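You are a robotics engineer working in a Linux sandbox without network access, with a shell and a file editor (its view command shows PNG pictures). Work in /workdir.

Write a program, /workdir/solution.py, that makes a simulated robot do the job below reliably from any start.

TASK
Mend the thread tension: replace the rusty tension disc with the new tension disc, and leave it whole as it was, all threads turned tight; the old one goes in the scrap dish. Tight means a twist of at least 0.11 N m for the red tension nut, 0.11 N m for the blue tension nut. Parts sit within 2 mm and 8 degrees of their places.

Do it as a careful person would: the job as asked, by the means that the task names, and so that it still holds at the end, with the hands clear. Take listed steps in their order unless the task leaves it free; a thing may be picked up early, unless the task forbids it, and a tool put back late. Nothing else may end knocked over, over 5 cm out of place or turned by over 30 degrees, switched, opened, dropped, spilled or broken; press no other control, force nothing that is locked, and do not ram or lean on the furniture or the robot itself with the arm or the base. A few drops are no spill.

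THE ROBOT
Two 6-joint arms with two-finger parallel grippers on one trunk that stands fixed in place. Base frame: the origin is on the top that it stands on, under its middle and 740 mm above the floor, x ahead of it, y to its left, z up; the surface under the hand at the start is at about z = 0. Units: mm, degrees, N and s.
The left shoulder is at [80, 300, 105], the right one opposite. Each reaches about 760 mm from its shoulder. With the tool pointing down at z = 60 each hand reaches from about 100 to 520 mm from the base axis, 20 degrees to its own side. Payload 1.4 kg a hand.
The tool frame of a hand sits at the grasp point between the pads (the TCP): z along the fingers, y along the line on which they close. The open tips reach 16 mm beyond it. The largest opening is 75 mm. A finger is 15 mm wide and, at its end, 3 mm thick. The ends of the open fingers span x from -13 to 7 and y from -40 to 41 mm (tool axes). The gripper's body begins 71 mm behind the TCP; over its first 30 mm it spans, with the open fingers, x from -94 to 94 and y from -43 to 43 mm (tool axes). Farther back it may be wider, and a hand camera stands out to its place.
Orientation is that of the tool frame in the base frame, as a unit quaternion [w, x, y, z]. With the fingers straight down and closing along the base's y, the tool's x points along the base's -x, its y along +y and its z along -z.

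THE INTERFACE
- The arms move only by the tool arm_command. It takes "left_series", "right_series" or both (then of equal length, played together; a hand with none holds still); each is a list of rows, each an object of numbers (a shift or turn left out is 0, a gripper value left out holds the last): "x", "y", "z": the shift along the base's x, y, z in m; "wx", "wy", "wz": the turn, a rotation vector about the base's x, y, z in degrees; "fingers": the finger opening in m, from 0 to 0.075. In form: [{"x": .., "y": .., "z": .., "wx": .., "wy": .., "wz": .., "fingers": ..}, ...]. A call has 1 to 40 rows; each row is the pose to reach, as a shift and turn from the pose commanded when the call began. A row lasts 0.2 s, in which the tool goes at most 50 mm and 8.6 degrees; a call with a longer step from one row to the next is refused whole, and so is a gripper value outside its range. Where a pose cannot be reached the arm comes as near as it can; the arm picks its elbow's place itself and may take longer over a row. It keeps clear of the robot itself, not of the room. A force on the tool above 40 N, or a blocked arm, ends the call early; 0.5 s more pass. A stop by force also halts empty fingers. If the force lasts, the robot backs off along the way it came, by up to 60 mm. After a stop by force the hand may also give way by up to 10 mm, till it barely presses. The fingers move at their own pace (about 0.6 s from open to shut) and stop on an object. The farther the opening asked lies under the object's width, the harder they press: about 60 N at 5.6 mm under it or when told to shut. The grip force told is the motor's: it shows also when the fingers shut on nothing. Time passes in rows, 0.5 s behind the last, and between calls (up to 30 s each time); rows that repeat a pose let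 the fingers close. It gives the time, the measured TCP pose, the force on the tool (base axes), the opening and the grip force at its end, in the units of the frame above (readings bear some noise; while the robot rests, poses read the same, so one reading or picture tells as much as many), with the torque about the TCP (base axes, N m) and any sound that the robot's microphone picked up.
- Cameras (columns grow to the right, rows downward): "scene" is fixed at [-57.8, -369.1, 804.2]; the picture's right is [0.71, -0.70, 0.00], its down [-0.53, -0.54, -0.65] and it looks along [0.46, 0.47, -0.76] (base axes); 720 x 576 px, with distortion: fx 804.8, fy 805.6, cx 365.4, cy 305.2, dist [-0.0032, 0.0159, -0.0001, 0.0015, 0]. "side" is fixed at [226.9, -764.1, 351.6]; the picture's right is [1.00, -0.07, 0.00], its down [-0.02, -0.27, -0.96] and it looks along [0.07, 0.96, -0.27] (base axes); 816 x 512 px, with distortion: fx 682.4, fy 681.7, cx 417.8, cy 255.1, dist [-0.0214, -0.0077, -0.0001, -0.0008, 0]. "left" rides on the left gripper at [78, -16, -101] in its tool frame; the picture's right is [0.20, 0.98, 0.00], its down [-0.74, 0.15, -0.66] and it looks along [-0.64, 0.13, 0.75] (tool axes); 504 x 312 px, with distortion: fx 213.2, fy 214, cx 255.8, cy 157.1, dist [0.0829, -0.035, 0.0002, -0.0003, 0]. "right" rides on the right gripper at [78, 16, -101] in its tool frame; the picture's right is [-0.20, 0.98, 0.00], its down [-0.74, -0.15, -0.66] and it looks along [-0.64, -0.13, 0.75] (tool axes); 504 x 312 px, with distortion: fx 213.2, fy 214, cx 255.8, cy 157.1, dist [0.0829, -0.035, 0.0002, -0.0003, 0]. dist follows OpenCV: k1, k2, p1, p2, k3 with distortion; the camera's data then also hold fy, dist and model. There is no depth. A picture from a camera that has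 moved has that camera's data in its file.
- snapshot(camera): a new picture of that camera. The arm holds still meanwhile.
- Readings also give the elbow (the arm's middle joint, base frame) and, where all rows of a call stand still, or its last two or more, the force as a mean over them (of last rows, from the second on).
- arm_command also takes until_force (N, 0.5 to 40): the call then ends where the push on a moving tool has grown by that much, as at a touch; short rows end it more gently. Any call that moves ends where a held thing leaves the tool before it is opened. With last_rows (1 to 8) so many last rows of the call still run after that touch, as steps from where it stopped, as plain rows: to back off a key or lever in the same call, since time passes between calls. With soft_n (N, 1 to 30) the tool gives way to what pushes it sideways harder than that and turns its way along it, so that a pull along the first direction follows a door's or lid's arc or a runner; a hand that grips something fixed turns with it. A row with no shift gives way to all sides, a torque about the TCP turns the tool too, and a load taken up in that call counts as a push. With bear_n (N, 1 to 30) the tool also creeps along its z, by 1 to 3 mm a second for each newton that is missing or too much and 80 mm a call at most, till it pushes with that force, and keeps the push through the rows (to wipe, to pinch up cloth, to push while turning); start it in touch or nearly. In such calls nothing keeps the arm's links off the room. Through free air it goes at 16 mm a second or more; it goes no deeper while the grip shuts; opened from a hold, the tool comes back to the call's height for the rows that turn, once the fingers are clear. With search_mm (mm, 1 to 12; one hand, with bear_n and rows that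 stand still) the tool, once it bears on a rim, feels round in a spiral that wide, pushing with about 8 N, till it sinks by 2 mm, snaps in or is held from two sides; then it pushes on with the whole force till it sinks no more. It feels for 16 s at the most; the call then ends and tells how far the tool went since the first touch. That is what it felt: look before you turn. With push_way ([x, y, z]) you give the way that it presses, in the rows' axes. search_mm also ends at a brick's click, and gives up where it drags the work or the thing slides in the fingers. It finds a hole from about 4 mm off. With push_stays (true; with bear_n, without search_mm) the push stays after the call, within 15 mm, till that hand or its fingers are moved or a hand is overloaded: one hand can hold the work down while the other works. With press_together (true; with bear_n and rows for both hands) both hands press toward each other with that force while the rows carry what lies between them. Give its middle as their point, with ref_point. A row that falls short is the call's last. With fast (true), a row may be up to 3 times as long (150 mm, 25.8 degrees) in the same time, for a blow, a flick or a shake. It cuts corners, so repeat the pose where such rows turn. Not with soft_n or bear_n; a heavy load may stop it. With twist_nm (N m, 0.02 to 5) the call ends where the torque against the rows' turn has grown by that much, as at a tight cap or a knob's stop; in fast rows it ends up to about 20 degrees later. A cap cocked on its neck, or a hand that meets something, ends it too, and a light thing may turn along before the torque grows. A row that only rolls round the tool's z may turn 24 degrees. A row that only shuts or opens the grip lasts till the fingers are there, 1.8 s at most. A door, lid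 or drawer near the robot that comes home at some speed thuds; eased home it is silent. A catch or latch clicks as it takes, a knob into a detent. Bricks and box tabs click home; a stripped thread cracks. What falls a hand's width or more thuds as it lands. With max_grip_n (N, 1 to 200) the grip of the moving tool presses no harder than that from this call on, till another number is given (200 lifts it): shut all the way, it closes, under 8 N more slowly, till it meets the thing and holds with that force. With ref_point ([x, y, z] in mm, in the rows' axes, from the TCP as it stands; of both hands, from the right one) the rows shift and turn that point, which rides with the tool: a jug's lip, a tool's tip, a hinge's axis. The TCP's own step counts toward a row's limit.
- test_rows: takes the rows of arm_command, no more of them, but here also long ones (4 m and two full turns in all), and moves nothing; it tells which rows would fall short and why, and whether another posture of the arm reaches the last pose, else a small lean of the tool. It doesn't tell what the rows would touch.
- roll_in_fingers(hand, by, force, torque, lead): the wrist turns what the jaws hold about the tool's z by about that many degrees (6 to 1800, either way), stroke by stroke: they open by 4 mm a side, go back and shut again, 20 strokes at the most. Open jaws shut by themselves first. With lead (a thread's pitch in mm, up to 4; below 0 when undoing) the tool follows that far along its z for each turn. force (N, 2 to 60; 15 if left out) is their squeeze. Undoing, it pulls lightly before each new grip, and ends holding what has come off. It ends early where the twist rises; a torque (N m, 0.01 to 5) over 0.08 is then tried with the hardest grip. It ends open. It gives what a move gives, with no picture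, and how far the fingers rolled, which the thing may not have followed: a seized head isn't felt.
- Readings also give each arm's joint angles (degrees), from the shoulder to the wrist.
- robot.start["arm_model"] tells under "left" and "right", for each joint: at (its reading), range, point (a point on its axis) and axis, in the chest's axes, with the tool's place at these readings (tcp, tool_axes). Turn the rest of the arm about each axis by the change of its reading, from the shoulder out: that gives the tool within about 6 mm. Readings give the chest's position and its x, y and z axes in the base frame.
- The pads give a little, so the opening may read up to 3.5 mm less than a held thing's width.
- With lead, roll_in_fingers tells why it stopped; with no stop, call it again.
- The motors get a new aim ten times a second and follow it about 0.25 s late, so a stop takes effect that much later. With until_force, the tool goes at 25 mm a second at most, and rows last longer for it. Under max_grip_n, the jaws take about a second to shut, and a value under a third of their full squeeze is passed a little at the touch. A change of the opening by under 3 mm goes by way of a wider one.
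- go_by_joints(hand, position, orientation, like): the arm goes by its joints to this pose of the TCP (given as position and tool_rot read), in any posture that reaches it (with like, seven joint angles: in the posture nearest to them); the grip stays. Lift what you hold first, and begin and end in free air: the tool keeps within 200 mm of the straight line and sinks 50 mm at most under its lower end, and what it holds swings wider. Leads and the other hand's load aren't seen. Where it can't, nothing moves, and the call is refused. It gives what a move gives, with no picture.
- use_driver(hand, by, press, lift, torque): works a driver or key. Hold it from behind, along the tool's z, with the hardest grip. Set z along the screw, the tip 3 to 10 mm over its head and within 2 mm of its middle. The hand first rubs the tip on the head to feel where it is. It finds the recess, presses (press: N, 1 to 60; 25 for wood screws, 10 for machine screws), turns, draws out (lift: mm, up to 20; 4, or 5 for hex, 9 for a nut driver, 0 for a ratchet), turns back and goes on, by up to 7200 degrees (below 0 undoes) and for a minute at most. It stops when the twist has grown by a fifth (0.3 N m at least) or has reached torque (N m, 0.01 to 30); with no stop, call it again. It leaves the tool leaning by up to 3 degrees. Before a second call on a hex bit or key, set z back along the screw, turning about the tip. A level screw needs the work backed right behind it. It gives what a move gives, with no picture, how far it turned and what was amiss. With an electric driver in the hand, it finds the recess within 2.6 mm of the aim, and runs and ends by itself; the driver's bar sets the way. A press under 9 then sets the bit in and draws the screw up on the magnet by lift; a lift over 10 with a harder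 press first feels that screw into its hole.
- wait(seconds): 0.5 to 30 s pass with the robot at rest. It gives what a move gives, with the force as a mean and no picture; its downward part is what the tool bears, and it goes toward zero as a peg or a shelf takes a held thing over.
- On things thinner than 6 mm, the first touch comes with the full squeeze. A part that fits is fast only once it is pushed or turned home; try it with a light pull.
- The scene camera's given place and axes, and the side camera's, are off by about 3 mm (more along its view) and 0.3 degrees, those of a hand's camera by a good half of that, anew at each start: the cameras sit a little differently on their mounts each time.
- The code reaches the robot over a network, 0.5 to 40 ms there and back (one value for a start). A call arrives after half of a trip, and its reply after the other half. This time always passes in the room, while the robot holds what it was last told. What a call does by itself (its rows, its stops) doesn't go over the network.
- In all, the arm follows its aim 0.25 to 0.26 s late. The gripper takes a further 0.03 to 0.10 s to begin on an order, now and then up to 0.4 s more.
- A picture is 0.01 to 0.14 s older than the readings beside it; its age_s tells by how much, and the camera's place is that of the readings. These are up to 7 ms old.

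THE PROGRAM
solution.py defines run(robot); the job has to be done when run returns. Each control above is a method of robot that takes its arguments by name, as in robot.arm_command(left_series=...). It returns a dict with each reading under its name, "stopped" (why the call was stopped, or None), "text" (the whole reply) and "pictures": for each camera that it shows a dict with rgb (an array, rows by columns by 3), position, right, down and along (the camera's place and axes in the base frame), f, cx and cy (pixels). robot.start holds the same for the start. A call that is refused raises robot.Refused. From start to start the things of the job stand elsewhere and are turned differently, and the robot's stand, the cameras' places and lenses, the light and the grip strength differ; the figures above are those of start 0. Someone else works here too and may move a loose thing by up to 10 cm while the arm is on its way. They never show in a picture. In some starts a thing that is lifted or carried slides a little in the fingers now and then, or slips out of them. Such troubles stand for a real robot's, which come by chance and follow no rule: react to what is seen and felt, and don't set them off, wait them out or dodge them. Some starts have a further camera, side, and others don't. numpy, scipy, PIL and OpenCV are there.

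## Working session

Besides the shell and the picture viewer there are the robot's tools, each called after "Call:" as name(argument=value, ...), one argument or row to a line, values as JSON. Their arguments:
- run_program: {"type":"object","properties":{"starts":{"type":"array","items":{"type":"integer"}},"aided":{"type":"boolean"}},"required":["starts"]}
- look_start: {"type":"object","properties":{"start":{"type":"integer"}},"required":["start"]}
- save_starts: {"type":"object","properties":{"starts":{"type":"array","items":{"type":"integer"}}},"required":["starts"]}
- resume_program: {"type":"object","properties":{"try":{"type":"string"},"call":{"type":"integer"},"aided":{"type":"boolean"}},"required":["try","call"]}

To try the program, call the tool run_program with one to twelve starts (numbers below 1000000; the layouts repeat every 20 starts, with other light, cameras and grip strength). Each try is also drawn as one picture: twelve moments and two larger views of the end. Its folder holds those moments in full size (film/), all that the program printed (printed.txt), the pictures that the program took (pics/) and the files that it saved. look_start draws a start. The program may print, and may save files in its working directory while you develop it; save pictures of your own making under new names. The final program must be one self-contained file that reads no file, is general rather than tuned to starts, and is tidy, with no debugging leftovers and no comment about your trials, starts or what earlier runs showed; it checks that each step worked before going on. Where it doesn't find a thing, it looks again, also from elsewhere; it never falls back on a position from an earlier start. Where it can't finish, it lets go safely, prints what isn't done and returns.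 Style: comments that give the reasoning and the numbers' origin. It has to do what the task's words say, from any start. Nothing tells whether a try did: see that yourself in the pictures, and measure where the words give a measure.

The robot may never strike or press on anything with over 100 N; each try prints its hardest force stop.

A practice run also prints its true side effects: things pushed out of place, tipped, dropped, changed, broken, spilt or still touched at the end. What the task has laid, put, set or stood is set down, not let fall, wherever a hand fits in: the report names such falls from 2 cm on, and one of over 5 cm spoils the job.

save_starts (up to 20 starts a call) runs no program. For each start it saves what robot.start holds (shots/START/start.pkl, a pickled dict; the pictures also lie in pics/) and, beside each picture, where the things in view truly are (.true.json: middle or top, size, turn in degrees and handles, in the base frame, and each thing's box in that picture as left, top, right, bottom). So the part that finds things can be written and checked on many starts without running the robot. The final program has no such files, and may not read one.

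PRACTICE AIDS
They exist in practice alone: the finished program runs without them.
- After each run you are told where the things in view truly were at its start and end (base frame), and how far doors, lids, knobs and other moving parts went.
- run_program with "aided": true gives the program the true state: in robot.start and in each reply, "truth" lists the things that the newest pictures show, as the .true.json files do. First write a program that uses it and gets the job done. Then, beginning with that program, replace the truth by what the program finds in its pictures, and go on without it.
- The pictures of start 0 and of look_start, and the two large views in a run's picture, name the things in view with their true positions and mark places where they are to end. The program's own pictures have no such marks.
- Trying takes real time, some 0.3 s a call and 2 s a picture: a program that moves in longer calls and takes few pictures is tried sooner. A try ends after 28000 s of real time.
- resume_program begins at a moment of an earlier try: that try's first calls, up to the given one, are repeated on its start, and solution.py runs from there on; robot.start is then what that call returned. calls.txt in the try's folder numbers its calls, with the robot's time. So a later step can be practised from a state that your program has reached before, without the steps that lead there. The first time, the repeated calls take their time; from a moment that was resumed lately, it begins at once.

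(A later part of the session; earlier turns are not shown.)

```bash
cd /workdir && cat dev/dbg.py dev/mkres.py dev/e6.py dev/e8.py dev/e9.py dev/e10.py dev/mont.py dev/share.py
```

```text
# ---- development only
import pickle, time as _time
LOG=[]
np.set_printoptions(linewidth=200,suppress=True,precision=2)
class Spy:
    def __init__(s,r): s.r=r; s.start=r.start; s.Refused=r.Refused; s.n=0; s.truth=r.start.get('truth')
    def __getattr__(s,k):
        f=getattr(s.r,k)
        def g(**kw):
            out=f(**kw); s.n+=1
            if 'pictures' in out and out['pictures']: s.truth=out.get('truth')
            if k not in('arm_command','snapshot') or out['stopped'] or any('reach' in x for x in out):
                print('   >>',s.n,k,{a:b for a,b in kw.items() if 'series' not in a},'|',' ; '.join(l for l in out['text'].split('\n') if not l.startswith(('right_','chest','left_elbow','left_joint','left_tool','left_pos','left joints'))))
            else:
                ex=[l for l in out['text'].split('\n') if not l.startswith(('right_','chest','left_','left joints','clock','taken'))]
                if ex: print('   >>',s.n,ex)
            return out
        return g
_fit=Hand.fit
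def fit(s,picture,thing,prior,cov,reaches):
    r=_fit(s,picture,thing,prior,cov,reaches)
    d=s.pose(r[2])[0]-s.pose(prior)[0]
    if thing!='fingers': d=d-np.r_[(r[2]-prior)[PLACE[thing]][:2],0]
    if VERB or r[0]<.7: print(f'     fit#{s.robot.n} {thing} share {r[0]:.2f} n {r[1]} shift',d)
    return r
Hand.fit=fit
VERB=True
_snap=Hand.snap
def snap(s):
    p=_snap(s)
    LOG.append(dict(n=s.robot.n,data=p.data,state=s.state.copy(),cov=s.covariance.copy(),joints=s.arm.joints.copy(),opening=s.arm.opening,truth=s.robot.truth,load=s.load,taken=dict(s.taken),nut=s.red_nut_on,arm2=(s.arm.aim.copy(),s.arm.command.copy(),s.arm.way.copy(),list(s.arm.stops))))
    return p
Hand.snap=snap
def save(): pickle.dump(LOG,open('log.pkl','wb'))
def tr(h,*names):
    for t in h.robot.truth or []:
        if any(n in t['name'] for n in names): print('     true',t['name'],t['centre'],t['foot_top_z'],'tilt',t['tilt'],'yaw',t['yaw'])
def where(h,thing,own,lab=''):
    p,R=h.pose(); tip=p+TIP*R[:,2]
    d=R.T@(tip-h.point(thing,own,tip[2]))
    print(f'  #{h.robot.n} {lab} tip off (tool xy)',d[:2],'z %.2f'%tip[2],'tilt',turn_of(R@upright(heading(-R[:,0])).T)[:2],'open',h.arm.opening,h.arm.grip,'F',h.arm.force,'lag',p-h.pose(joints=h.arm.aim)[0])
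    return tip
def dump(h,name='hand.pkl'): pickle.dump((h.state,h.covariance,h.known,h.taken,h.red_nut_on),open(name,'wb'))
def survey(h):
    h.track(h.snap(),'fingers'); 
    for r,az,yaw in((220,-40,-40),(220,0,0),(220,-70,-70),(300,-50,-20),(140,0,0),(140,-40,-40),(300,0,0)):
        h.go(np.array([60+r*np.cos(np.radians(az)),300+r*np.sin(np.radians(az)),165]),upright(yaw))
        pic=h.snap()
        for thing in('block','tray'):
            if thing in h.known: h.track(pic,thing)
            else: h.recognise(pic,thing)
        if len(h.known)==2: break
def yawof(h,thing): return h.state[PLACE[thing]][2]+(70 if thing=='block' else 90)
def settle(h,thing,own,z,tol=.5,n=6,lab=''):
    R=upright(yawof(h,thing))
    for i in range(n):
        h.go(h.point(thing,own,z+TIP),R,shake=SHAKE); h.track(h.snap(),thing)
        tip=where(h,thing,own,lab)
        if length(tip-h.point(thing,own,z))<tol: break
def goto(h,thing,own,z,**kw): return h.go(h.point(thing,own,z+TIP),upright(yawof(h,thing)),**kw)
def near(h,thing,own,r=25):
    P=h.point(thing,own,0)
    T=h.robot.truth or []
    c=min(T,key=lambda t:length(np.array(t['centre'][:2])-P[:2]))['centre']
    for t in sorted(T,key=lambda t:t['centre'][2]):
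        if length(np.array(t['centre'][:2])-c[:2])<r: print('       T',t['name'],t['centre'],t['foot_top_z'],'tilt',t['tilt'],'yaw',t['yaw'])

def resumed(robot):
    import base64,zlib
    d=pickle.loads(zlib.decompress(base64.b64decode(RESUME)))
    robot=Spy(robot); robot.start=d['start']; robot.n=d['n']
    h=Hand(robot); h.arm.take(robot.wait(seconds=.5))
    h.state,h.covariance,h.load,h.taken,h.red_nut_on=d['state'],d['cov'],d['load'],d['taken'],d['nut']
    h.known={'block','tray'}; h.last_view=h.arm.joints
    if 'arm2' in d: h.arm.aim,h.arm.command,h.arm.way,h.arm.stops=d['arm2']
    else: h.arm.lose_count()
    return robot,h
import sys,pickle,base64,zlib
run,n=sys.argv[1],int(sys.argv[2])
L=pickle.load(open(run+'/log.pkl','rb')); e=[e for e in L if e['n']==n][0]
st=pickle.load(open('/workdir/shots/%d/start.pkl'%(int(run.rstrip('/').split('start')[-1])%20),'rb'))
e={k:v for k,v in e.items() if k not in('data','truth')}
e['start']=e.get('start') or {k:v for k,v in st.items() if k not in('pictures','truth')}
print("RESUME=%r"%base64.b64encode(zlib.compress(pickle.dumps(e))).decode())
def run(robot):
    global VERB
    robot=Spy(robot); h=Hand(robot); a=h.arm
    h.go(np.array([330,300,160.]),upright(0))
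    survey(h); h.taken={3:4}
    h.set_fingers(38); h.track(h.snap(),'fingers'); VERB=False
    goto(h,'block',RED_POST,125); settle(h,'block',RED_POST,115,1.5)
    goto(h,'block',RED_POST,92,step=5); h.track(h.snap(),'block'); where(h,'block',RED_POST,'ff')
    settle(h,'block',RED_POST,92,.8)
    h.red_nut_on=False; print('sag',a.sag)
    z=92; P=lambda dz=0:h.point('block',RED_POST,z+dz+TIP); mid=heading(P()-a.points[0])
    for q in(112,-112):
        h.roll(P(),mid+q); print(a.joints); h.track(h.snap(),'block'); where(h,'block',RED_POST,'free')
        h.shake(P(),upright(mid+q)); h.track(h.snap(),'block'); where(h,'block',RED_POST,'free shaken')
    for i in range(24):
        h.set_fingers(0,max_grip_n=15)
        z+=.6
        h.roll(P(),mid+112); t1=a.reply['left_ft_torque']; z0=h.pose()[0][2]; f0=a.force
        h.go(P(5),upright(mid+112)); z1=h.pose()[0][2]
        print(i,'tq',t1,'rise %.1f'%(z1-z0),f0,a.force,a.reply['clock'])
        h.track(h.snap(),'block'); where(h,'block',RED_POST,'pull'); tr(h,'red tension')
        if z1-z0>2.5: break
        h.go(P(),upright(mid+112),opening=38); h.set_fingers(38); h.roll(P(),mid-112,shake=SHAKE); a.learn(.5); where(h,'block',RED_POST,'back')
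    h.go(P(20),upright(mid+112)); h.roll(P(20),yawof(h,'block')); h.snap(); tr(h,'red tension'); near(h,'block',RED_POST)
    save()
def run(robot):
    global VERB
    robot,h=resumed(robot); a=h.arm; VERB=False
    def put(peg,under,height):
        # under: part foot minus tips
        goto(h,'block',RED_POST,122,step=8)
        goto(h,'tray',PEGS[peg],122); h.track(h.snap(),'tray')
        goto(h,'tray',PEGS[peg],45-under); settle(h,'tray',PEGS[peg],35-under,.6,lab='hover'); near(h,'tray',PEGS[peg])
        h.taken[peg]=height
        goto(h,'tray',PEGS[peg],18.5-under,step=2); h.track(h.snap(),'tray'); where(h,'tray',PEGS[peg],'down'); near(h,'tray',PEGS[peg])
        h.set_fingers(42); h.load=None
        goto(h,'tray',PEGS[peg],50,step=8); h.track(h.snap(),'tray'); near(h,'tray',PEGS[peg])
        goto(h,'tray',PEGS[peg],122)
    def load(r,lo,hi):
        c=circle(np.zeros(2),r+1.5,16)[0]; h.load=np.vstack([np.c_[c,np.full(16,TIP-z)] for z in(lo-1,hi+1)])
    load(12,1,16); put(4,1.2,15)
    for name,tips,foot,top,r,peg,g in(('washer',85.5,88,92,10.5,5,20),('spring',75,70,88,10,6,12),('cup',68,67,74,15,7,20),('felt',63.8,63,67,14,0,15),('disc',60.3,59.5,63,16,1,20),('rusty',55.5,56,59.5,16,2,20)):
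        print('=====',name)
        goto(h,'block',RED_POST,122); h.track(h.snap(),'block')
        goto(h,'block',RED_POST,tips+3,step=10); settle(h,'block',RED_POST,tips,.5)
        h.set_fingers(0,max_grip_n=g); load(r,foot-tips,top-tips); h.track(h.snap(),'block'); tip=where(h,'block',RED_POST,'gripped')
        goto(h,'block',RED_POST,110+tips-foot,step=3); h.track(h.snap(),'block'); where(h,'block',RED_POST,'lifted'); near(h,'block',RED_POST)
        if a.opening<8: break
        put(peg,foot-tip[2],top-foot); save()
    save()
def run(robot):
    global VERB
    robot,h=resumed(robot); a=h.arm; VERB=False
    h.set_fingers(0,max_grip_n=200)
    R=upright(yawof(h,'block')); under=-.4
    B=turn(-h.state[PLACE['block']][2]*UP)
    def disc():
        for t in robot.truth:
            if t['name']=='tension disc' and t['centre'][2]>90: print('       T',t['centre'],t['foot_top_z'],'tilt',t['tilt'])
    for dx,dy in((0,0),(1,0),(-1,0),(1.7,0),(-1.7,0),(0,1.7),(2.7,0),(-2.7,0)):
        print('=== offset',dx,dy)
        own=RED_POST+(B@R@[dx-.2,dy,0])[:2]
        goto(h,'block',own,112-under,step=3)
        settle(h,'block',own,107.5-under,.6,3)
        goto(h,'block',own,100-under,step=1.5,free=False); z=where(h,'block',RED_POST,'descent')[2]+under
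        if z>102.3:
            h.snap(); disc()
            goto(h,'block',own,100.5-under,shake=SHAKE,free=False); z=where(h,'block',RED_POST,'shake')[2]+under
        if z>102.3:
            h.snap(); disc()
            r=robot.arm_command(left_series=[{}]*2,bear_n=3,search_mm=4); a.take(r); a.lose_count(); print(r['text'].split('\n')[-1],r['clock']); where(h,'block',RED_POST,'search')
        h.track(h.snap(),'block'); disc()
    save()
def run(robot):
    global VERB
    robot,h=resumed(robot); a=h.arm; VERB=False
    own=RED_POST; under=1.2
    z=[98-under]; P=lambda dz=0:h.point('block',own,z[0]+dz+TIP); mid=heading(P()-a.points[0])
    def tq(lab): 
        r=robot.r.wait(seconds=.5); robot.n+=1; print('   ',lab,'tq',a.reply['left_ft_torque'],r['left_ft_torque'],'q6 lag %.1f'%(a.command-a.joints)[5],'q6 %.1f'%a.joints[5],'z %.1f'%(h.pose()[0][2]-TIP),'grip',a.grip,a.reply['clock'])
    R=upright(yawof(h,'block')); B=turn(-h.state[PLACE['block']][2]*UP)
    off=(B@upright(mid+112)@[0,0,0])[:2]
    o=RED_POST+(B@R@[-2.,0,0])[:2]
    settle(h,'block',o,108-under,.6,4)
    goto(h,'block',o,96-under,step=1.5,free=False); where(h,'block',RED_POST,'descent'); h.snap(); tr(h,'red tension')
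    h.set_fingers(38); h.roll(P(),mid+112,shake=SHAKE); h.track(h.snap(),'block'); tr(h,'red tension')
    for i in range(14):
        h.set_fingers(0,max_grip_n=12)
        z[0]=max(z[0]-.62,92-under)
        ok=h.roll(P(-2 if i<2 else 0),mid-112,free=False,twist_nm=.15); tq(f'stroke {i} {ok}')
        h.snap(); tr(h,'red tension')
        if not ok: break
        h.set_fingers(38); h.roll(P(),mid+112,shake=SHAKE)
    def test(nm):
        h.set_fingers(38); h.roll(P(),mid+40,shake=SHAKE); h.go(P(),upright(mid+40),shake=SHAKE); h.track(h.snap(),'block'); tr(h,nm); tq('open')
        y=mid+40
        for g in(8,12,20,200):
            h.set_fingers(0,max_grip_n=g)
            for d in(1,1,1,1,2,4):
                y-=d; h.roll(P(),y,step=2,free=False); tq(f'grip {g} yaw {y-mid:.0f}')
            h.snap(); tr(h,nm)
            h.set_fingers(38); h.go(P(),upright(y),shake=SHAKE)
    test('red tension')
    goto(h,'block',RED_POST,118); own=BLUE_POST; mid=heading(P()-a.points[0])
    goto(h,'block',own,118); h.track(h.snap(),'block'); goto(h,'block',own,92,step=5)
    test('blue tension')
    save()
import sys,pickle,numpy as np,cv2
run=sys.argv[1]; ns=[int(x) for x in sys.argv[2].split(',')]
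box=[int(x) for x in sys.argv[3].split(',')] if len(sys.argv)>3 else [200,70,320,170]
sc=int(sys.argv[4]) if len(sys.argv)>4 else 4
cols=int(sys.argv[5]) if len(sys.argv)>5 else 3
L={e['n']:e for e in pickle.load(open(run+'/log.pkl','rb'))}
ims=[]
for n in ns:
    n=min(L,key=lambda k:abs(k-n))
    im=cv2.resize(L[n]['data']['rgb'][box[1]:box[3],box[0]:box[2],::-1].copy(),None,fx=sc,fy=sc,interpolation=cv2.INTER_CUBIC)
    cv2.putText(im,str(n),(4,18),0,.6,(0,255,255),2); ims.append(im)
while len(ims)%cols: ims.append(ims[0]*0)
cv2.imwrite('/tmp/v.png',np.vstack([np.hstack(ims[i:i+cols]) for i in range(0,len(ims),cols)]))
import sys,pickle,numpy as np,cv2
sys.path.insert(0,'/workdir/dev')
src=''.join(open(f).read() for f in sorted(__import__('glob').glob('/workdir/src/[a-d]_*.py')))
exec(src)
from util import load
class R: pass
def mk(start):
    r=R(); r.start=load(start%20); return Hand(r)
def restore(h,e):
    h.state=e['state'].copy(); h.covariance=e['cov'].copy(); h.arm.joints=e['joints']; h.arm.opening=e['opening']; h.load=e['load']; h.taken=e['taken']; h.red_nut_on=e['nut']
    p=Picture(e['data']); eye,axes=h.mount()
    for hull in finger_hulls(h.arm.opening)+([] if h.load is None else [h.load]): p.cover((hull-eye)@axes)
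    return p
def draw(h,p,thing,name,sc=3):
    cam=h.camera(thing); o=h.outlines(thing,cam[0])
    seen,edges,normals,steps=p.edges(o,cam,2,thing!='fingers')
    px=p.pixels((o.points-cam[0])@cam[1]); gap=((edges-px)*normals).sum(1)
    im=cv2.resize(p.data['rgb'][...,::-1].copy(),None,fx=sc,fy=sc,interpolation=cv2.INTER_CUBIC)
    for q,s,st,g in zip(px,seen,steps,gap):
        if s: cv2.circle(im,tuple(int(v) for v in (q+.5)*sc),2,(0,255,0) if st>0 and abs(g)<.8 else (0,255,255) if st>0 else (0,0,255),-1)
    cv2.imwrite(name,im)
    for k in np.unique(o.kinds):
        m=seen&(o.kinds==k); print(k,m.sum(),(m&(steps>0)).sum(),(m&(steps>0)&(abs(gap)<.8)).sum(),'mean gap %.2f'%np.median(gap[m&(steps>0)]) if (m&(steps>0)).any() else '')
if __name__=='__main__':
    L=pickle.load(open(sys.argv[1]+'/log.pkl','rb')); h=mk(int(sys.argv[1].split('start')[-1]))
    e=[e for e in L if e['n']==int(sys.argv[2])][0]
    p=restore(h,e); print(h.track(p,sys.argv[3])); draw(h,p,sys.argv[3],'/tmp/v.png')
```

```bash
cd /workdir && cat runs/014_start13/printed.txt | head -150; ls runs/014_start13 runs/014_start13/film
```

```text
   >> 96 wait {'seconds': 0.5} | clock: 150.4 ; left_wrist_force: [-1.6, 2.1, -1.8] ; left_mean force: [-1.69, 1.77, -1.35] ; left_ft_torque: [0.01, 0.02, 0.05] ; left_opening: 23.8 ; left_finger_force: 14.0
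  #98  tip off (tool xy) [-1.15 -2.04] z 106.25 tilt [0.31 0.44] open 23.8 14.3 F [-0.1  0.3  0.1] lag [ 0.02 -2.03 -0.7 ]
  #100  tip off (tool xy) [-0.43 -0.37] z 106.74 tilt [-0.09 -0.02] open 23.8 13.3 F [-0.8 -0.1 -0.4] lag [ 0.36 -0.12 -0.42]
  #101 descent tip off (tool xy) [-3.35 -0.22] z 96.73 tilt [-0.13 -0.36] open 23.8 14.3 F [ 2.2 -1.5  2.9] lag [ 1.19 -0.39  1.93]
     true red tension nut [249.0, 82.0, 105.0] [98.0, 113.0] tilt 0 yaw -77.0
     true red tension nut [249.0, 82.0, 106.0] [98.0, 113.0] tilt 0 yaw -77.0
    stroke 0 True tq [-0.09, -0.06, 0.07] [0.0, 0.01, 0.01] q6 lag -0.7 q6 -103.9 z 96.0 grip 9.2 166.6
     true red tension nut [249.0, 82.0, 105.0] [97.0, 112.0] tilt 0 yaw 61.0
    stroke 1 True tq [-0.15, -0.02, 0.07] [-0.01, 0.0, 0.04] q6 lag -0.8 q6 -103.8 z 96.3 grip 10.2 178.3
     true red tension nut [249.0, 82.0, 104.0] [97.0, 112.0] tilt 0 yaw -164.0
    stroke 2 True tq [-0.19, -0.05, 0.09] [0.02, -0.05, 0.05] q6 lag -0.8 q6 -103.8 z 96.1 grip 15.0 190.5
     true red tension nut [249.0, 82.0, 104.0] [96.0, 111.0] tilt 0 yaw -26.0
    stroke 3 True tq [-0.03, 0.09, 0.05] [0.0, 0.06, 0.06] q6 lag -1.0 q6 -103.6 z 95.6 grip 9.8 202.5
     true red tension nut [249.0, 82.0, 103.0] [96.0, 111.0] tilt 0 yaw 109.0
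    stroke 4 True tq [-0.02, 0.14, 0.07] [0.06, 0.09, 0.04] q6 lag -0.6 q6 -104.0 z 94.3 grip 12.0 215.5
     true red tension nut [249.0, 82.0, 102.0] [95.0, 110.0] tilt 0 yaw -115.0
    stroke 5 True tq [-0.13, 0.0, 0.08] [0.0, 0.0, 0.07] q6 lag -0.9 q6 -103.7 z 94.1 grip 9.1 226.8
     true red tension nut [249.0, 82.0, 102.0] [94.0, 109.0] tilt 0 yaw 20.0
    stroke 6 True tq [0.0, 0.14, 0.06] [-0.02, 0.07, 0.07] q6 lag -0.7 q6 -104.0 z 93.6 grip 16.6 238.7
     true red tension nut [249.0, 82.0, 101.0] [94.0, 109.0] tilt 0 yaw 156.0
    stroke 7 True tq [-0.14, -0.08, 0.05] [0.01, -0.04, 0.03] q6 lag -0.6 q6 -104.0 z 93.1 grip 9.4 250.9
     true red tension nut [249.0, 82.0, 101.0] [93.0, 108.0] tilt 0 yaw -67.0
    stroke 8 True tq [0.03, 0.13, 0.07] [0.03, 0.08, 0.03] q6 lag -0.9 q6 -103.8 z 92.4 grip 14.9 263.5
     true red tension nut [249.0, 82.0, 100.0] [92.0, 107.0] tilt 0 yaw 69.0
   >> 161 arm_command {'fast': True, 'twist_nm': 0.15} | clock: 276.1 ; left_wrist_force: [0.2, 1.3, 0.2] ; left_ft_torque: [0.09, 0.12, -0.17] ; left_opening: 24.2 ; left_finger_force: 10.0 ; stopped in row 13 (left hand): the torque grew by the amount asked; the commanded pose is now the measured one
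    stroke 9 False tq [0.09, 0.12, -0.17] [0.04, 0.01, -0.12] q6 lag 0.0 q6 -81.7 z 91.5 grip 10.0 276.1
     true red tension nut [249.0, 82.0, 100.0] [92.0, 107.0] tilt 0 yaw -66.0
     true red tension nut [249.0, 82.0, 100.0] [92.0, 107.0] tilt 0 yaw -66.0
    open tq [0.02, 0.0, -0.02] [0.0, 0.01, 0.0] q6 lag -1.5 q6 34.6 z 91.4 grip 0.0 284.7
    grip 8 yaw 39 tq [0.08, 0.04, 0.09] [0.07, 0.06, 0.09] q6 lag -2.7 q6 34.4 z 91.6 grip 11.7 288.3
    grip 8 yaw 38 tq [0.08, 0.01, 0.14] [0.08, 0.0, 0.14] q6 lag -2.6 q6 33.5 z 91.6 grip 12.1 290.0
    grip 8 yaw 37 tq [0.07, -0.02, 0.11] [0.02, -0.04, 0.16] q6 lag -2.9 q6 32.8 z 91.6 grip 12.3 291.8
    grip 8 yaw 36 tq [-0.03, 0.0, 0.14] [0.0, 0.03, 0.07] q6 lag -2.9 q6 31.9 z 91.5 grip 12.3 293.5
    grip 8 yaw 34 tq [0.15, 0.02, 0.1] [0.07, 0.0, 0.13] q6 lag -2.5 q6 29.8 z 91.5 grip 11.9 295.2
    grip 8 yaw 30 tq [0.02, 0.0, 0.1] [-0.05, 0.03, 0.08] q6 lag -2.3 q6 26.1 z 91.4 grip 10.5 297.2
     true red tension nut [249.0, 82.0, 100.0] [92.0, 107.0] tilt 0 yaw -66.0
    grip 12 yaw 29 tq [-0.03, 0.03, 0.08] [0.06, 0.0, 0.03] q6 lag -2.2 q6 25.1 z 90.2 grip 14.9 303.8
    grip 12 yaw 28 tq [-0.02, 0.01, 0.09] [0.17, 0.02, 0.06] q6 lag -2.2 q6 24.2 z 90.1 grip 14.7 305.5
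    grip 12 yaw 27 tq [0.06, 0.0, 0.11] [-0.01, 0.08, 0.09] q6 lag -2.6 q6 23.7 z 90.1 grip 14.4 307.2
    grip 12 yaw 26 tq [-0.08, -0.01, 0.1] [-0.04, -0.01, 0.08] q6 lag -2.6 q6 22.9 z 90.2 grip 14.3 309.0
    grip 12 yaw 24 tq [-0.1, -0.04, 0.15] [-0.09, -0.04, 0.1] q6 lag -2.8 q6 21.3 z 90.3 grip 14.5 310.8
    grip 12 yaw 20 tq [0.03, -0.07, 0.14] [-0.06, 0.0, 0.14] q6 lag -2.9 q6 18.0 z 90.6 grip 14.5 312.7
     true red tension nut [249.0, 82.0, 100.0] [92.0, 107.0] tilt 0 yaw -72.0
    grip 20 yaw 19 tq [-0.01, 0.01, 0.22] [-0.04, 0.0, 0.18] q6 lag -2.5 q6 16.7 z 90.7 grip 16.1 319.1
    grip 20 yaw 18 tq [-0.01, 0.0, 0.19] [-0.06, 0.01, 0.2] q6 lag -2.8 q6 16.0 z 90.7 grip 16.6 320.9
    grip 20 yaw 17 tq [-0.04, 0.01, 0.18] [-0.06, -0.02, 0.19] q6 lag -3.0 q6 15.4 z 90.6 grip 16.1 322.6
    grip 20 yaw 16 tq [-0.09, -0.04, 0.18] [-0.09, 0.03, 0.21] q6 lag -2.8 q6 14.3 z 90.6 grip 15.9 324.4
    grip 20 yaw 14 tq [-0.05, 0.07, 0.17] [-0.11, 0.08, 0.22] q6 lag -2.8 q6 12.6 z 90.7 grip 16.3 326.1
    grip 20 yaw 10 tq [-0.01, 0.07, 0.26] [-0.04, 0.09, 0.23] q6 lag -3.3 q6 9.7 z 90.7 grip 16.6 328.1
     true red tension nut [249.0, 82.0, 100.0] [92.0, 107.0] tilt 0 yaw -78.0
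    grip 200 yaw 9 tq [0.09, -0.07, 0.26] [0.01, 0.0, 0.15] q6 lag -2.6 q6 8.0 z 91.0 grip 56.4 334.7
    grip 200 yaw 8 tq [0.2, -0.07, 0.3] [0.0, 0.01, 0.28] q6 lag -3.5 q6 8.0 z 91.0 grip 55.6 336.5
    grip 200 yaw 7 tq [0.06, -0.26, 0.5] [0.14, -0.22, 0.43] q6 lag -4.1 q6 7.8 z 91.0 grip 56.2 338.2
    grip 200 yaw 6 tq [0.02, -0.18, 0.49] [0.09, -0.26, 0.42] q6 lag -4.8 q6 7.6 z 91.0 grip 55.6 340.0
    grip 200 yaw 4 tq [-0.08, -0.05, 0.78] [-0.07, -0.05, 0.69] q6 lag -6.1 q6 7.1 z 91.1 grip 56.2 341.8
    grip 200 yaw 0 tq [-0.09, -0.05, 0.92] [-0.07, -0.06, 0.89] q6 lag -7.0 q6 4.6 z 91.0 grip 56.6 343.8
     true red tension nut [249.0, 82.0, 100.0] [92.0, 107.0] tilt 0 yaw -78.0
    open tq [-0.02, -0.02, 0.0] [0.02, -0.02, -0.03] q6 lag -1.5 q6 36.4 z 91.2 grip 0.1 359.4
    grip 8 yaw 39 tq [0.14, 0.03, 0.06] [0.0, 0.0, 0.08] q6 lag -2.6 q6 36.1 z 91.3 grip 10.6 363.0
    grip 8 yaw 38 tq [0.1, -0.01, 0.08] [-0.07, 0.02, 0.08] q6 lag -2.5 q6 35.1 z 91.4 grip 10.7 364.8
    grip 8 yaw 37 tq [0.15, -0.02, 0.15] [0.05, 0.04, 0.08] q6 lag -2.7 q6 34.3 z 91.4 grip 10.2 366.6
    grip 8 yaw 36 tq [-0.01, -0.03, 0.13] [0.02, -0.01, 0.08] q6 lag -2.8 q6 33.6 z 91.3 grip 11.2 368.3
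    grip 8 yaw 34 tq [0.1, -0.02, 0.08] [0.1, 0.0, 0.08] q6 lag -2.8 q6 31.7 z 91.3 grip 10.1 370.1
    grip 8 yaw 30 tq [0.12, 0.04, 0.06] [0.01, 0.01, 0.12] q6 lag -2.8 q6 28.1 z 91.2 grip 10.5 372.0
    grip 12 yaw 29 tq [-0.02, -0.03, 0.04] [-0.07, -0.01, 0.1] q6 lag -2.6 q6 27.0 z 92.4 grip 10.9 378.6
    grip 12 yaw 28 tq [0.09, -0.05, 0.11] [0.06, 0.02, 0.1] q6 lag -2.7 q6 26.2 z 92.5 grip 10.5 380.3
    grip 12 yaw 27 tq [0.11, 0.02, 0.07] [-0.01, 0.05, 0.11] q6 lag -2.8 q6 25.4 z 92.5 grip 11.1 382.1
    grip 12 yaw 26 tq [0.08, -0.01, 0.07] [-0.04, -0.01, 0.13] q6 lag -2.5 q6 24.2 z 92.4 grip 10.7 383.8
    grip 12 yaw 24 tq [0.14, 0.0, 0.1] [0.04, 0.01, 0.09] q6 lag -2.5 q6 22.4 z 92.3 grip 10.0 385.6
    grip 12 yaw 20 tq [0.1, 0.0, 0.09] [-0.1, 0.04, 0.08] q6 lag -2.4 q6 18.8 z 92.3 grip 8.5 387.5
    grip 20 yaw 19 tq [-0.11, 0.07, 0.12] [-0.08, -0.06, 0.12] q6 lag -2.5 q6 17.9 z 90.9 grip 16.9 394.5
    grip 20 yaw 18 tq [0.11, -0.05, 0.14] [-0.12, 0.07, 0.14] q6 lag -2.6 q6 17.1 z 90.7 grip 17.2 396.2
    grip 20 yaw 17 tq [-0.05, -0.02, 0.12] [-0.04, -0.02, 0.12] q6 lag -2.6 q6 16.2 z 90.9 grip 17.5 397.9
    grip 20 yaw 16 tq [0.11, -0.01, 0.1] [0.15, 0.01, 0.12] q6 lag -2.8 q6 15.6 z 90.8 grip 16.7 399.7
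    grip 20 yaw 14 tq [0.13, -0.02, 0.15] [0.01, 0.0, 0.1] q6 lag -2.6 q6 13.6 z 90.8 grip 17.2 401.4
    grip 20 yaw 10 tq [0.03, 0.06, 0.18] [0.02, -0.03, 0.13] q6 lag -2.9 q6 10.3 z 91.0 grip 16.7 403.4
    grip 200 yaw 9 tq [0.15, -0.08, 0.04] [0.08, -0.07, 0.08] q6 lag -2.5 q6 8.9 z 90.8 grip 56.0 409.8
    grip 200 yaw 8 tq [0.14, -0.11, 0.19] [0.13, -0.12, 0.15] q6 lag -2.9 q6 8.5 z 90.7 grip 56.0 411.6
    grip 200 yaw 7 tq [0.18, -0.13, 0.16] [0.13, -0.12, 0.11] q6 lag -3.0 q6 7.7 z 90.9 grip 56.1 413.3
    grip 200 yaw 6 tq [0.1, -0.22, 0.16] [0.1, -0.18, 0.14] q6 lag -3.1 q6 6.8 z 90.8 grip 56.0 415.1
    grip 200 yaw 4 tq [0.18, -0.24, 0.2] [0.15, -0.21, 0.14] q6 lag -3.2 q6 5.2 z 90.8 grip 55.9 416.8
    grip 200 yaw 0 tq [0.12, -0.27, 0.2] [0.09, -0.22, 0.18] q6 lag -3.5 q6 1.9 z 90.8 grip 56.2 418.8
runs/014_start13:
calls.txt
film
film.png
log.pkl
pics
printed.txt
solution.py

runs/014_start13/film:
00_149s.png
01_167s.png
02_178s.png
03_202s.png
04_227s.png
05_253s.png
06_270s.png
07_302s.png
08_336s.png
09_373s.png
10_394s.png
11_423s.png
```

View /workdir/start0/pics/000_scene.png

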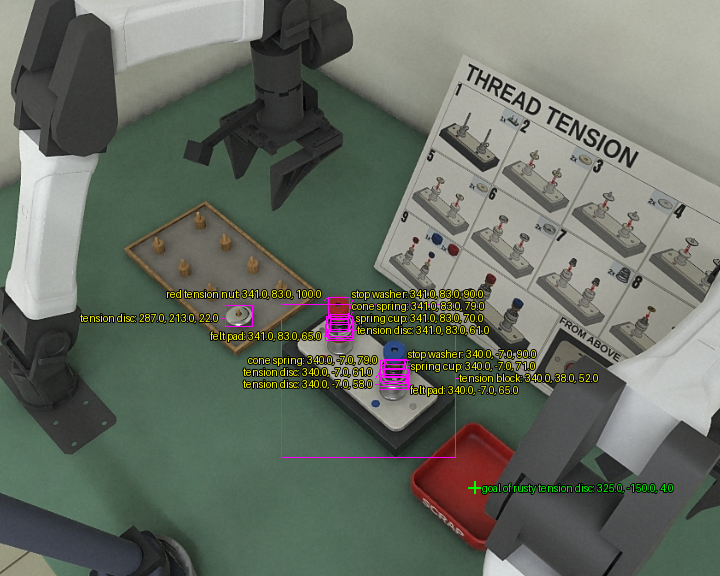

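```bash
cd /workdir && cat runs/012_start13/printed.txt | head -230; nproc; free -g
```

```text
   >> 96 wait {'seconds': 0.5} | clock: 150.4 ; left_wrist_force: [-1.4, 3.0, -0.9] ; left_mean force: [-1.94, 2.04, -1.12] ; left_ft_torque: [0.02, -0.02, 0.02] ; left_opening: 23.8 ; left_finger_force: 14.5
  #102 hover tip off (tool xy) [ 1.73 -2.58] z 33.96 tilt [-0.04  0.46] open 23.8 13.8 F [ 2.5  0.7 -0.1] lag [-0.07 -0.52 -0.02]
  #104 hover tip off (tool xy) [-0.1 -1.7] z 33.80 tilt [-0.08  0.08] open 23.8 14.1 F [-0.3 -0.1 -0.8] lag [-0.04 -0.45  0.  ]
  #106 hover tip off (tool xy) [ 0.23 -0.99] z 34.33 tilt [ 0.03 -0.04] open 23.8 14.3 F [-1.1 -0.6  0. ] lag [-0.06 -0.34  0.16]
  #108 hover tip off (tool xy) [-0.67 -0.12] z 33.28 tilt [0.02 0.03] open 23.8 14.0 F [-0.7 -0.4  0. ] lag [ 0.14  0.05 -0.19]
  #110 hover tip off (tool xy) [1.13 0.22] z 32.97 tilt [0.04 0.13] open 23.8 14.3 F [-1.3 -0.8 -1.1] lag [-0.36  0.05 -0.21]
  #112 hover tip off (tool xy) [-0.54  1.  ] z 34.25 tilt [-0.05 -0.06] open 23.8 14.0 F [-0.8 -1.1 -0.7] lag [0.17 0.28 0.14]
       T red tension nut [282.0, 387.0, 43.0] [35.0, 50.0] tilt 1 yaw -67.0
  #114 down tip off (tool xy) [-1.77  0.22] z 19.02 tilt [-0.07 -0.28] open 23.8 13.9 F [-0.3  0.6  3.4] lag [1.56 0.5  1.54]
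       T red tension nut [282.0, 387.0, 28.0] [20.0, 35.0] tilt 0 yaw -67.0
       T red tension nut [282.0, 387.0, 28.0] [20.0, 35.0] tilt 0 yaw -67.0
===== washer
  #123  tip off (tool xy) [-0.72 -0.7 ] z 85.51 tilt [-0.21  0.38] open 41.8 0.1 F [ 0.2 -0.6  0.6] lag [ 0.49 -0.2  -0.  ]
  #125  tip off (tool xy) [-0.84 -0.72] z 85.12 tilt [-0.02  0.08] open 41.8 0.1 F [-0.5 -0.3 -0.1] lag [ 0.31 -0.28 -0.09]
  #127  tip off (tool xy) [0.12 0.25] z 85.73 tilt [0.05 0.23] open 41.8 0.1 F [ 0.5 -0.4  0. ] lag [-0.07  0.1   0.06]
  #129 gripped tip off (tool xy) [0.05 0.24] z 85.72 tilt [0.05 0.23] open 20.5 16.2 F [ 0.9 -1.4 -0.3] lag [0.14 0.3  0.06]
  #131 lifted tip off (tool xy) [-0.27 -0.07] z 106.73 tilt [-0.    0.09] open 20.5 16.6 F [-0.4  0.3 -1.7] lag [ 0.13  0.17 -0.54]
       T felt pad [249.0, 82.0, 54.0] [52.0, 56.0] tilt 0 yaw -74.0
       T tension disc [249.0, 82.0, 61.0] [59.0, 63.0] tilt 0 yaw -74.0
       T felt pad [249.0, 82.0, 65.0] [63.0, 67.0] tilt 0 yaw -74.0
       T spring cup [249.0, 82.0, 70.0] [67.0, 74.0] tilt 0 yaw -74.0
       T cone spring [249.0, 82.0, 79.0] [70.0, 88.0] tilt 0 yaw -74.0
       T stop washer [250.0, 81.0, 111.0] [109.0, 113.0] tilt 0 yaw -76.0
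  #137 hover tip off (tool xy) [ 2.04 -2.04] z 32.63 tilt [0.17 0.08] open 20.5 16.6 F [-0.7  0.  -0.4] lag [-0.47 -0.42 -0.05]
  #139 hover tip off (tool xy) [ 0.24 -0.29] z 32.95 tilt [ 0.02 -0.04] open 20.5 15.6 F [-1.7 -0.1  0.1] lag [-0.1  -0.12  0.06]
       T stop washer [289.0, 327.0, 37.0] [34.0, 39.0] tilt 1 yaw -66.0
  #141 down tip off (tool xy) [-0.72 -0.05] z 18.40 tilt [ 0.03 -0.22] open 20.5 16.8 F [0.4 0.6 4.1] lag [1.32 0.29 1.82]
       T stop washer [290.0, 327.0, 22.0] [20.0, 24.0] tilt 1 yaw -66.0
       T stop washer [290.0, 327.0, 22.0] [20.0, 24.0] tilt 0 yaw -66.0
===== spring
  #150  tip off (tool xy) [-1.62  0.25] z 75.35 tilt [-0.2  0.1] open 42.5 0.0 F [-0.9  0.8 -0.2] lag [ 0.6  -0.08  0.14]
  #152  tip off (tool xy) [-0.96  0.19] z 74.17 tilt [0.14 0.07] open 42.5 0.1 F [ 0.6 -0.6  1. ] lag [ 0.31 -0.09 -0.26]
  #154  tip off (tool xy) [-0.12  0.84] z 74.48 tilt [0.14 0.16] open 42.5 0.1 F [ 0.3 -0.3 -0.7] lag [ 0.01  0.19 -0.19]
  #156  tip off (tool xy) [ 0.29 -0.29] z 75.42 tilt [-0.19 -0.19] open 42.5 0.1 F [1.1 0.  0. ] lag [ 0.04 -0.04  0.12]
  #158  tip off (tool xy) [-0.03 -0.22] z 75.53 tilt [0.01 0.03] open 42.5 0.1 F [-0.2  0.2 -0.8] lag [ 0.05 -0.02  0.13]
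  #160  tip off (tool xy) [0.16 0.04] z 75.10 tilt [0.   0.03] open 42.5 0.0 F [ 2.3 -0.4  0. ] lag [-0.01  0.04  0.07]
  #162 gripped tip off (tool xy) [0.15 0.01] z 75.29 tilt [ 0.01 -0.  ] open 17.0 8.8 F [ 1.3  0.2 -0.2] lag [-0.33 -0.16  0.27]
  #164 lifted tip off (tool xy) [ 0.07 -0.6 ] z 114.34 tilt [-0.17 -0.18] open 17.0 8.8 F [-0.5  0.5 -1.6] lag [-1.11 -0.83 -0.36]
       T felt pad [249.0, 82.0, 54.0] [52.0, 56.0] tilt 0 yaw -74.0
       T tension disc [249.0, 82.0, 61.0] [59.0, 63.0] tilt 0 yaw -74.0
       T felt pad [249.0, 82.0, 65.0] [63.0, 67.0] tilt 0 yaw -74.0
       T spring cup [249.0, 82.0, 70.0] [67.0, 74.0] tilt 0 yaw -74.0
       T cone spring [249.0, 81.0, 118.0] [109.0, 127.0] tilt 0 yaw -78.0
  #170 hover tip off (tool xy) [1.46 0.13] z 40.51 tilt [ 0.08 -0.05] open 17.0 9.5 F [-0.9 -0.7  0.3] lag [-0.37 -0.15 -0.  ]
  #172 hover tip off (tool xy) [ 0.89 -0.6 ] z 39.74 tilt [0.02 0.05] open 17.0 9.5 F [-1.7  0.4 -0.6] lag [-0.22 -0.19 -0.1 ]
  #174 hover tip off (tool xy) [ 0.17 -0.45] z 40.35 tilt [-0.03 -0.04] open 17.0 8.7 F [ 1.   0.  -0.5] lag [-0.07  0.05  0.02]
       T cone spring [295.0, 267.0, 43.0] [34.0, 52.0] tilt 0 yaw -69.0
  #176 down tip off (tool xy) [-0.84 -0.25] z 24.60 tilt [-0.04 -0.3 ] open 17.0 9.1 F [ 0.  -1.3  0.4] lag [ 1.38 -0.07  0.38]
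       T cone spring [296.0, 267.0, 28.0] [19.0, 37.0] tilt 0 yaw -69.0
       T cone spring [295.0, 267.0, 21.0] [10.0, 32.0] tilt 9 yaw -70.0
===== cup
  #185  tip off (tool xy) [-0.51  0.08] z 68.26 tilt [0.05 0.3 ] open 42.0 0.1 F [-1.1  1.2 -0.9] lag [ 0.33 -0.08  0.08]
  #187  tip off (tool xy) [-1.3   0.19] z 68.63 tilt [-0.05 -0.12] open 42.0 0.0 F [-1.9  0.5 -1.1] lag [ 0.33 -0.03  0.11]
  #189  tip off (tool xy) [-0.1  -0.18] z 67.06 tilt [0.06 0.26] open 42.0 0.0 F [ 0.5 -0.8 -0.1] lag [ 0.23 -0.08 -0.17]
  #191  tip off (tool xy) [-0.23  0.09] z 67.69 tilt [0.11 0.01] open 42.0 0.1 F [1.  0.3 0.3] lag [ 0.    0.04 -0.14]
  #193 gripped tip off (tool xy) [-0.23 -0.08] z 67.73 tilt [0.09 0.02] open 28.2 16.0 F [ 0.5 -0.8  0.2] lag [-0.12 -0.17 -0.14]
  #195 lifted tip off (tool xy) [0.1  0.33] z 110.22 tilt [-0.14 -0.13] open 28.2 16.5 F [ 0.3  0.9 -1.2] lag [-0.73  0.16 -0.51]
       T felt pad [249.0, 82.0, 54.0] [52.0, 56.0] tilt 0 yaw -75.0
       T tension disc [249.0, 82.0, 61.0] [60.0, 63.0] tilt 0 yaw -75.0
       T felt pad [249.0, 82.0, 65.0] [63.0, 67.0] tilt 0 yaw -75.0
       T spring cup [249.0, 82.0, 113.0] [110.0, 117.0] tilt 1 yaw -76.0
  #201 hover tip off (tool xy) [ 1.   -0.42] z 36.49 tilt [-0.   -0.06] open 28.2 16.2 F [ 1.4 -0.4 -0.3] lag [-0.17 -0.1   0.1 ]
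  #203 hover tip off (tool xy) [ 0.99 -0.39] z 35.50 tilt [-0.08  0.19] open 28.2 16.7 F [-0.1 -0.2  0.3] lag [-0.23 -0.15 -0.07]
  #205 hover tip off (tool xy) [-0.05  0.07] z 35.65 tilt [-0.04 -0.05] open 28.2 16.6 F [0.1 0.  0. ] lag [ 0.02 -0.06 -0.03]
       T spring cup [300.0, 207.0, 38.0] [35.0, 42.0] tilt 1 yaw -66.0
  #207 down tip off (tool xy) [-0.88 -0.4 ] z 20.57 tilt [ 0.04 -0.3 ] open 28.2 16.7 F [ 0.  -1.6  2.4] lag [ 1.09 -0.37  1.62]
       T spring cup [301.0, 207.0, 24.0] [20.0, 27.0] tilt 1 yaw -66.0
       T spring cup [301.0, 207.0, 24.0] [20.0, 27.0] tilt 0 yaw -66.0
===== felt
  #216  tip off (tool xy) [-0.32  0.91] z 64.14 tilt [0.25 0.07] open 42.2 0.0 F [ 1.  -0.1 -0.1] lag [0.29 0.04 0.09]
  #218  tip off (tool xy) [-0.14  0.43] z 63.82 tilt [0.18 0.09] open 42.2 0.1 F [-0.1 -0.1 -0.6] lag [0.07 0.11 0.01]
  #220 gripped tip off (tool xy) [-0.17  0.37] z 63.74 tilt [0.16 0.06] open 27.0 15.0 F [-1.1 -0.3 -0.2] lag [-0.47 -0.4  -0.39]
  #222 lifted tip off (tool xy) [-0.11 -0.38] z 110.32 tilt [-0.14 -0.14] open 27.0 15.2 F [ 0.2  0.5 -0.6] lag [-0.37 -0.12  0.03]
       T felt pad [249.0, 82.0, 54.0] [52.0, 56.0] tilt 0 yaw -75.0
       T tension disc [249.0, 82.0, 61.0] [60.0, 63.0] tilt 0 yaw -75.0
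       T felt pad [249.0, 81.0, 112.0] [110.0, 114.0] tilt 0 yaw -75.0
  #228 hover tip off (tool xy) [ 2.11 -2.16] z 34.84 tilt [ 0.28 -0.25] open 27.0 15.5 F [-0.2  0.2 -0.1] lag [-0.54 -0.67 -0.22]
  #230 hover tip off (tool xy) [-0.14 -1.29] z 35.58 tilt [ 0.14 -0.07] open 27.0 15.4 F [ 0.  -0.3 -0.1] lag [-0.01 -0.22 -0.12]
  #232 hover tip off (tool xy) [ 0.53 -0.74] z 35.55 tilt [-0.07 -0.06] open 27.0 14.8 F [-0.2 -0.2 -0.6] lag [-0.17 -0.16  0.  ]
  #234 hover tip off (tool xy) [0.25 0.43] z 35.02 tilt [-0.01  0.14] open 27.0 14.7 F [-1.2 -0.6 -1. ] lag [-0.17  0.2  -0.24]
  #236 hover tip off (tool xy) [ 0.1  -0.02] z 35.85 tilt [ 0.02 -0.13] open 27.0 15.3 F [-0.8 -0.2 -0.7] lag [ 0.12 -0.17  0.1 ]
       T felt pad [213.0, 380.0, 37.0] [35.0, 39.0] tilt 0 yaw -66.0
  #238 down tip off (tool xy) [-1.15 -0.24] z 20.80 tilt [-0.01 -0.13] open 27.0 15.3 F [-0.4 -0.1  4. ] lag [ 1.49 -0.05  1.47]
       T felt pad [215.0, 380.0, 22.0] [20.0, 24.0] tilt 0 yaw -66.0
       T felt pad [215.0, 380.0, 22.0] [20.0, 24.0] tilt 0 yaw -66.0
===== disc
  #247  tip off (tool xy) [-2.29  0.76] z 60.56 tilt [0.14 0.27] open 42.0 0.1 F [-0.1  0.3 -1.2] lag [0.99 0.03 0.01]
  #249  tip off (tool xy) [-1.57 -0.42] z 60.77 tilt [-0.18  0.05] open 42.0 0.1 F [-0.2 -0.3 -0.9] lag [ 0.47 -0.13  0.16]
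  #251  tip off (tool xy) [0.23 1.43] z 60.13 tilt [0.21 0.05] open 42.0 0.1 F [-0.3  0.  -0.5] lag [-0.16  0.22 -0.03]
  #253  tip off (tool xy) [-0.45 -0.2 ] z 60.61 tilt [-0.05 -0.04] open 42.0 0.1 F [-1.1  1.4 -0.1] lag [ 0.14 -0.03  0.07]
  #255  tip off (tool xy) [ 0.23 -0.46] z 60.24 tilt [-0.06  0.1 ] open 42.0 0.1 F [-0.6  0.3 -0.1] lag [ 0.03 -0.02 -0.  ]
  #257  tip off (tool xy) [0.03 0.91] z 59.82 tilt [ 0.15 -0.12] open 42.0 0.0 F [ 1.  -1.4  0.1] lag [-0.06  0.1  -0.15]
  #259 gripped tip off (tool xy) [0.2  0.27] z 59.88 tilt [-0.05  0.02] open 30.8 15.9 F [-0.8  0.5 -0.5] lag [ 0.02 -0.17 -0.07]
  #261 lifted tip off (tool xy) [0.3 0.2] z 110.38 tilt [-0.12  0.01] open 30.8 16.2 F [-0.8  0.5 -2.2] lag [-0.69  0.68 -0.09]
       T felt pad [249.0, 82.0, 54.0] [52.0, 56.0] tilt 0 yaw -75.0
       T tension disc [249.0, 82.0, 112.0] [110.0, 114.0] tilt 0 yaw -76.0
  #267 hover tip off (tool xy) [ 2.46 -2.41] z 34.88 tilt [-0.02  0.04] open 30.8 16.3 F [-0.8  0.4  0.8] lag [-0.62 -0.81 -0.24]
  #269 hover tip off (tool xy) [ 0.51 -0.5 ] z 35.02 tilt [0.01 0.07] open 30.8 16.1 F [ 0.3  1.  -1.1] lag [-0.09 -0.13 -0.09]
  #271 hover tip off (tool xy) [0.15 0.34] z 34.66 tilt [0.05 0.07] open 30.8 16.5 F [ 0.6  0.4 -1.5] lag [-0.04  0.14 -0.23]
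  #273 hover tip off (tool xy) [-0.15 -0.13] z 35.29 tilt [ 0.05 -0.11] open 30.8 16.2 F [-2.1  0.3 -1.3] lag [-0.07 -0.07 -0.03]
       T tension disc [220.0, 320.0, 36.0] [34.0, 39.0] tilt 1 yaw -67.0
  #275 down tip off (tool xy) [-2.9  -0.06] z 28.14 tilt [ 0.03 -0.88] open 31.0 16.6 F [ 0.1 -0.7  9.8] lag [3.31 0.55 8.98]
       T tension disc [223.0, 320.0, 32.0] [22.0, 42.0] tilt 23 yaw -68.0
       T tension disc [222.0, 320.0, 30.0] [12.0, 48.0] tilt 56 yaw -77.0
===== rusty
  #284  tip off (tool xy) [-2.55  1.75] z 56.72 tilt [-0.13  0.22] open 42.0 0.0 F [-1.9  2.1 -0.6] lag [1.01 0.35 0.29]
  #286  tip off (tool xy) [-0.65  0.01] z 55.54 tilt [0.03 0.15] open 42.0 0.1 F [ 0.2  0.  -1. ] lag [ 0.26 -0.14  0.07]
  #288  tip off (tool xy) [-0.72 -0.35] z 55.53 tilt [-0.02 -0.12] open 42.0 0.1 F [ 3.  -1.4  1.6] lag [ 0.2  -0.17  0.04]
  #290  tip off (tool xy) [ 0.04 -0.25] z 55.92 tilt [-0.18 -0.03] open 42.0 0.0 F [-1.  -0.2 -0.7] lag [-0.03  0.08  0.07]
  #292 gripped tip off (tool xy) [ 0.15 -0.14] z 55.93 tilt [-0.15 -0.01] open 30.8 17.1 F [-2.1  0.9  0.6] lag [-0.14 -0.02  0.07]
  #294 lifted tip off (tool xy) [ 0.11 -0.1 ] z 109.08 tilt [-0.16 -0.12] open 30.8 16.6 F [ 0.4  1.1 -1.1] lag [-0.45  0.45 -0.  ]
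       T felt pad [249.0, 82.0, 54.0] [52.0, 56.0] tilt 0 yaw -75.0
  #300 hover tip off (tool xy) [ 1.7  -0.38] z 33.93 tilt [0.23 0.04] open 30.8 16.1 F [1.3 0.4 0.6] lag [-0.36 -0.29 -0.3 ]
  #302 hover tip off (tool xy) [ 0.2  -0.57] z 35.33 tilt [-0.21 -0.15] open 30.8 16.4 F [-0.5 -0.7 -1.1] lag [-0.05 -0.1   0.13]
  #304 hover tip off (tool xy) [-0.3   0.45] z 34.62 tilt [ 0.06 -0.13] open 30.8 16.3 F [ 0.4  0.4 -0.6] lag [ 0.05  0.02 -0.11]
  #306 hover tip off (tool xy) [-0.59 -0.34] z 35.46 tilt [ 0.   -0.16] open 30.8 16.4 F [-0.4  0.2 -0.4] lag [ 0.19 -0.12  0.2 ]
  #308 hover tip off (tool xy) [0.39 0.24] z 34.53 tilt [0.12 0.2 ] open 30.8 16.5 F [ 0.1 -0.7 -1.2] lag [-0.09  0.08 -0.11]
  #310 hover tip off (tool xy) [0.08 0.02] z 34.91 tilt [-0.17 -0.13] open 30.8 16.8 F [-0.5 -0.8 -0.6] lag [-0.01  0.   -0.01]
       T tension disc [231.0, 201.0, 22.0] [20.0, 24.0] tilt 180 yaw -85.0
  #312 down tip off (tool xy) [ 0.23 -0.47] z 19.57 tilt [0.07 0.14] open 30.8 16.2 F [0.4 0.7 2.2] lag [-0.05 -0.17  0.78]
       T tension disc [231.0, 201.0, 22.0] [20.0, 24.0] tilt 180 yaw -85.0
       T tension disc [231.0, 201.0, 22.0] [20.0, 24.0] tilt 180 yaw -85.0
2
               total        used        free      shared  buff/cache   available
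Mem:               3           0           3           0           0           3
Swap:              0           0           0
```

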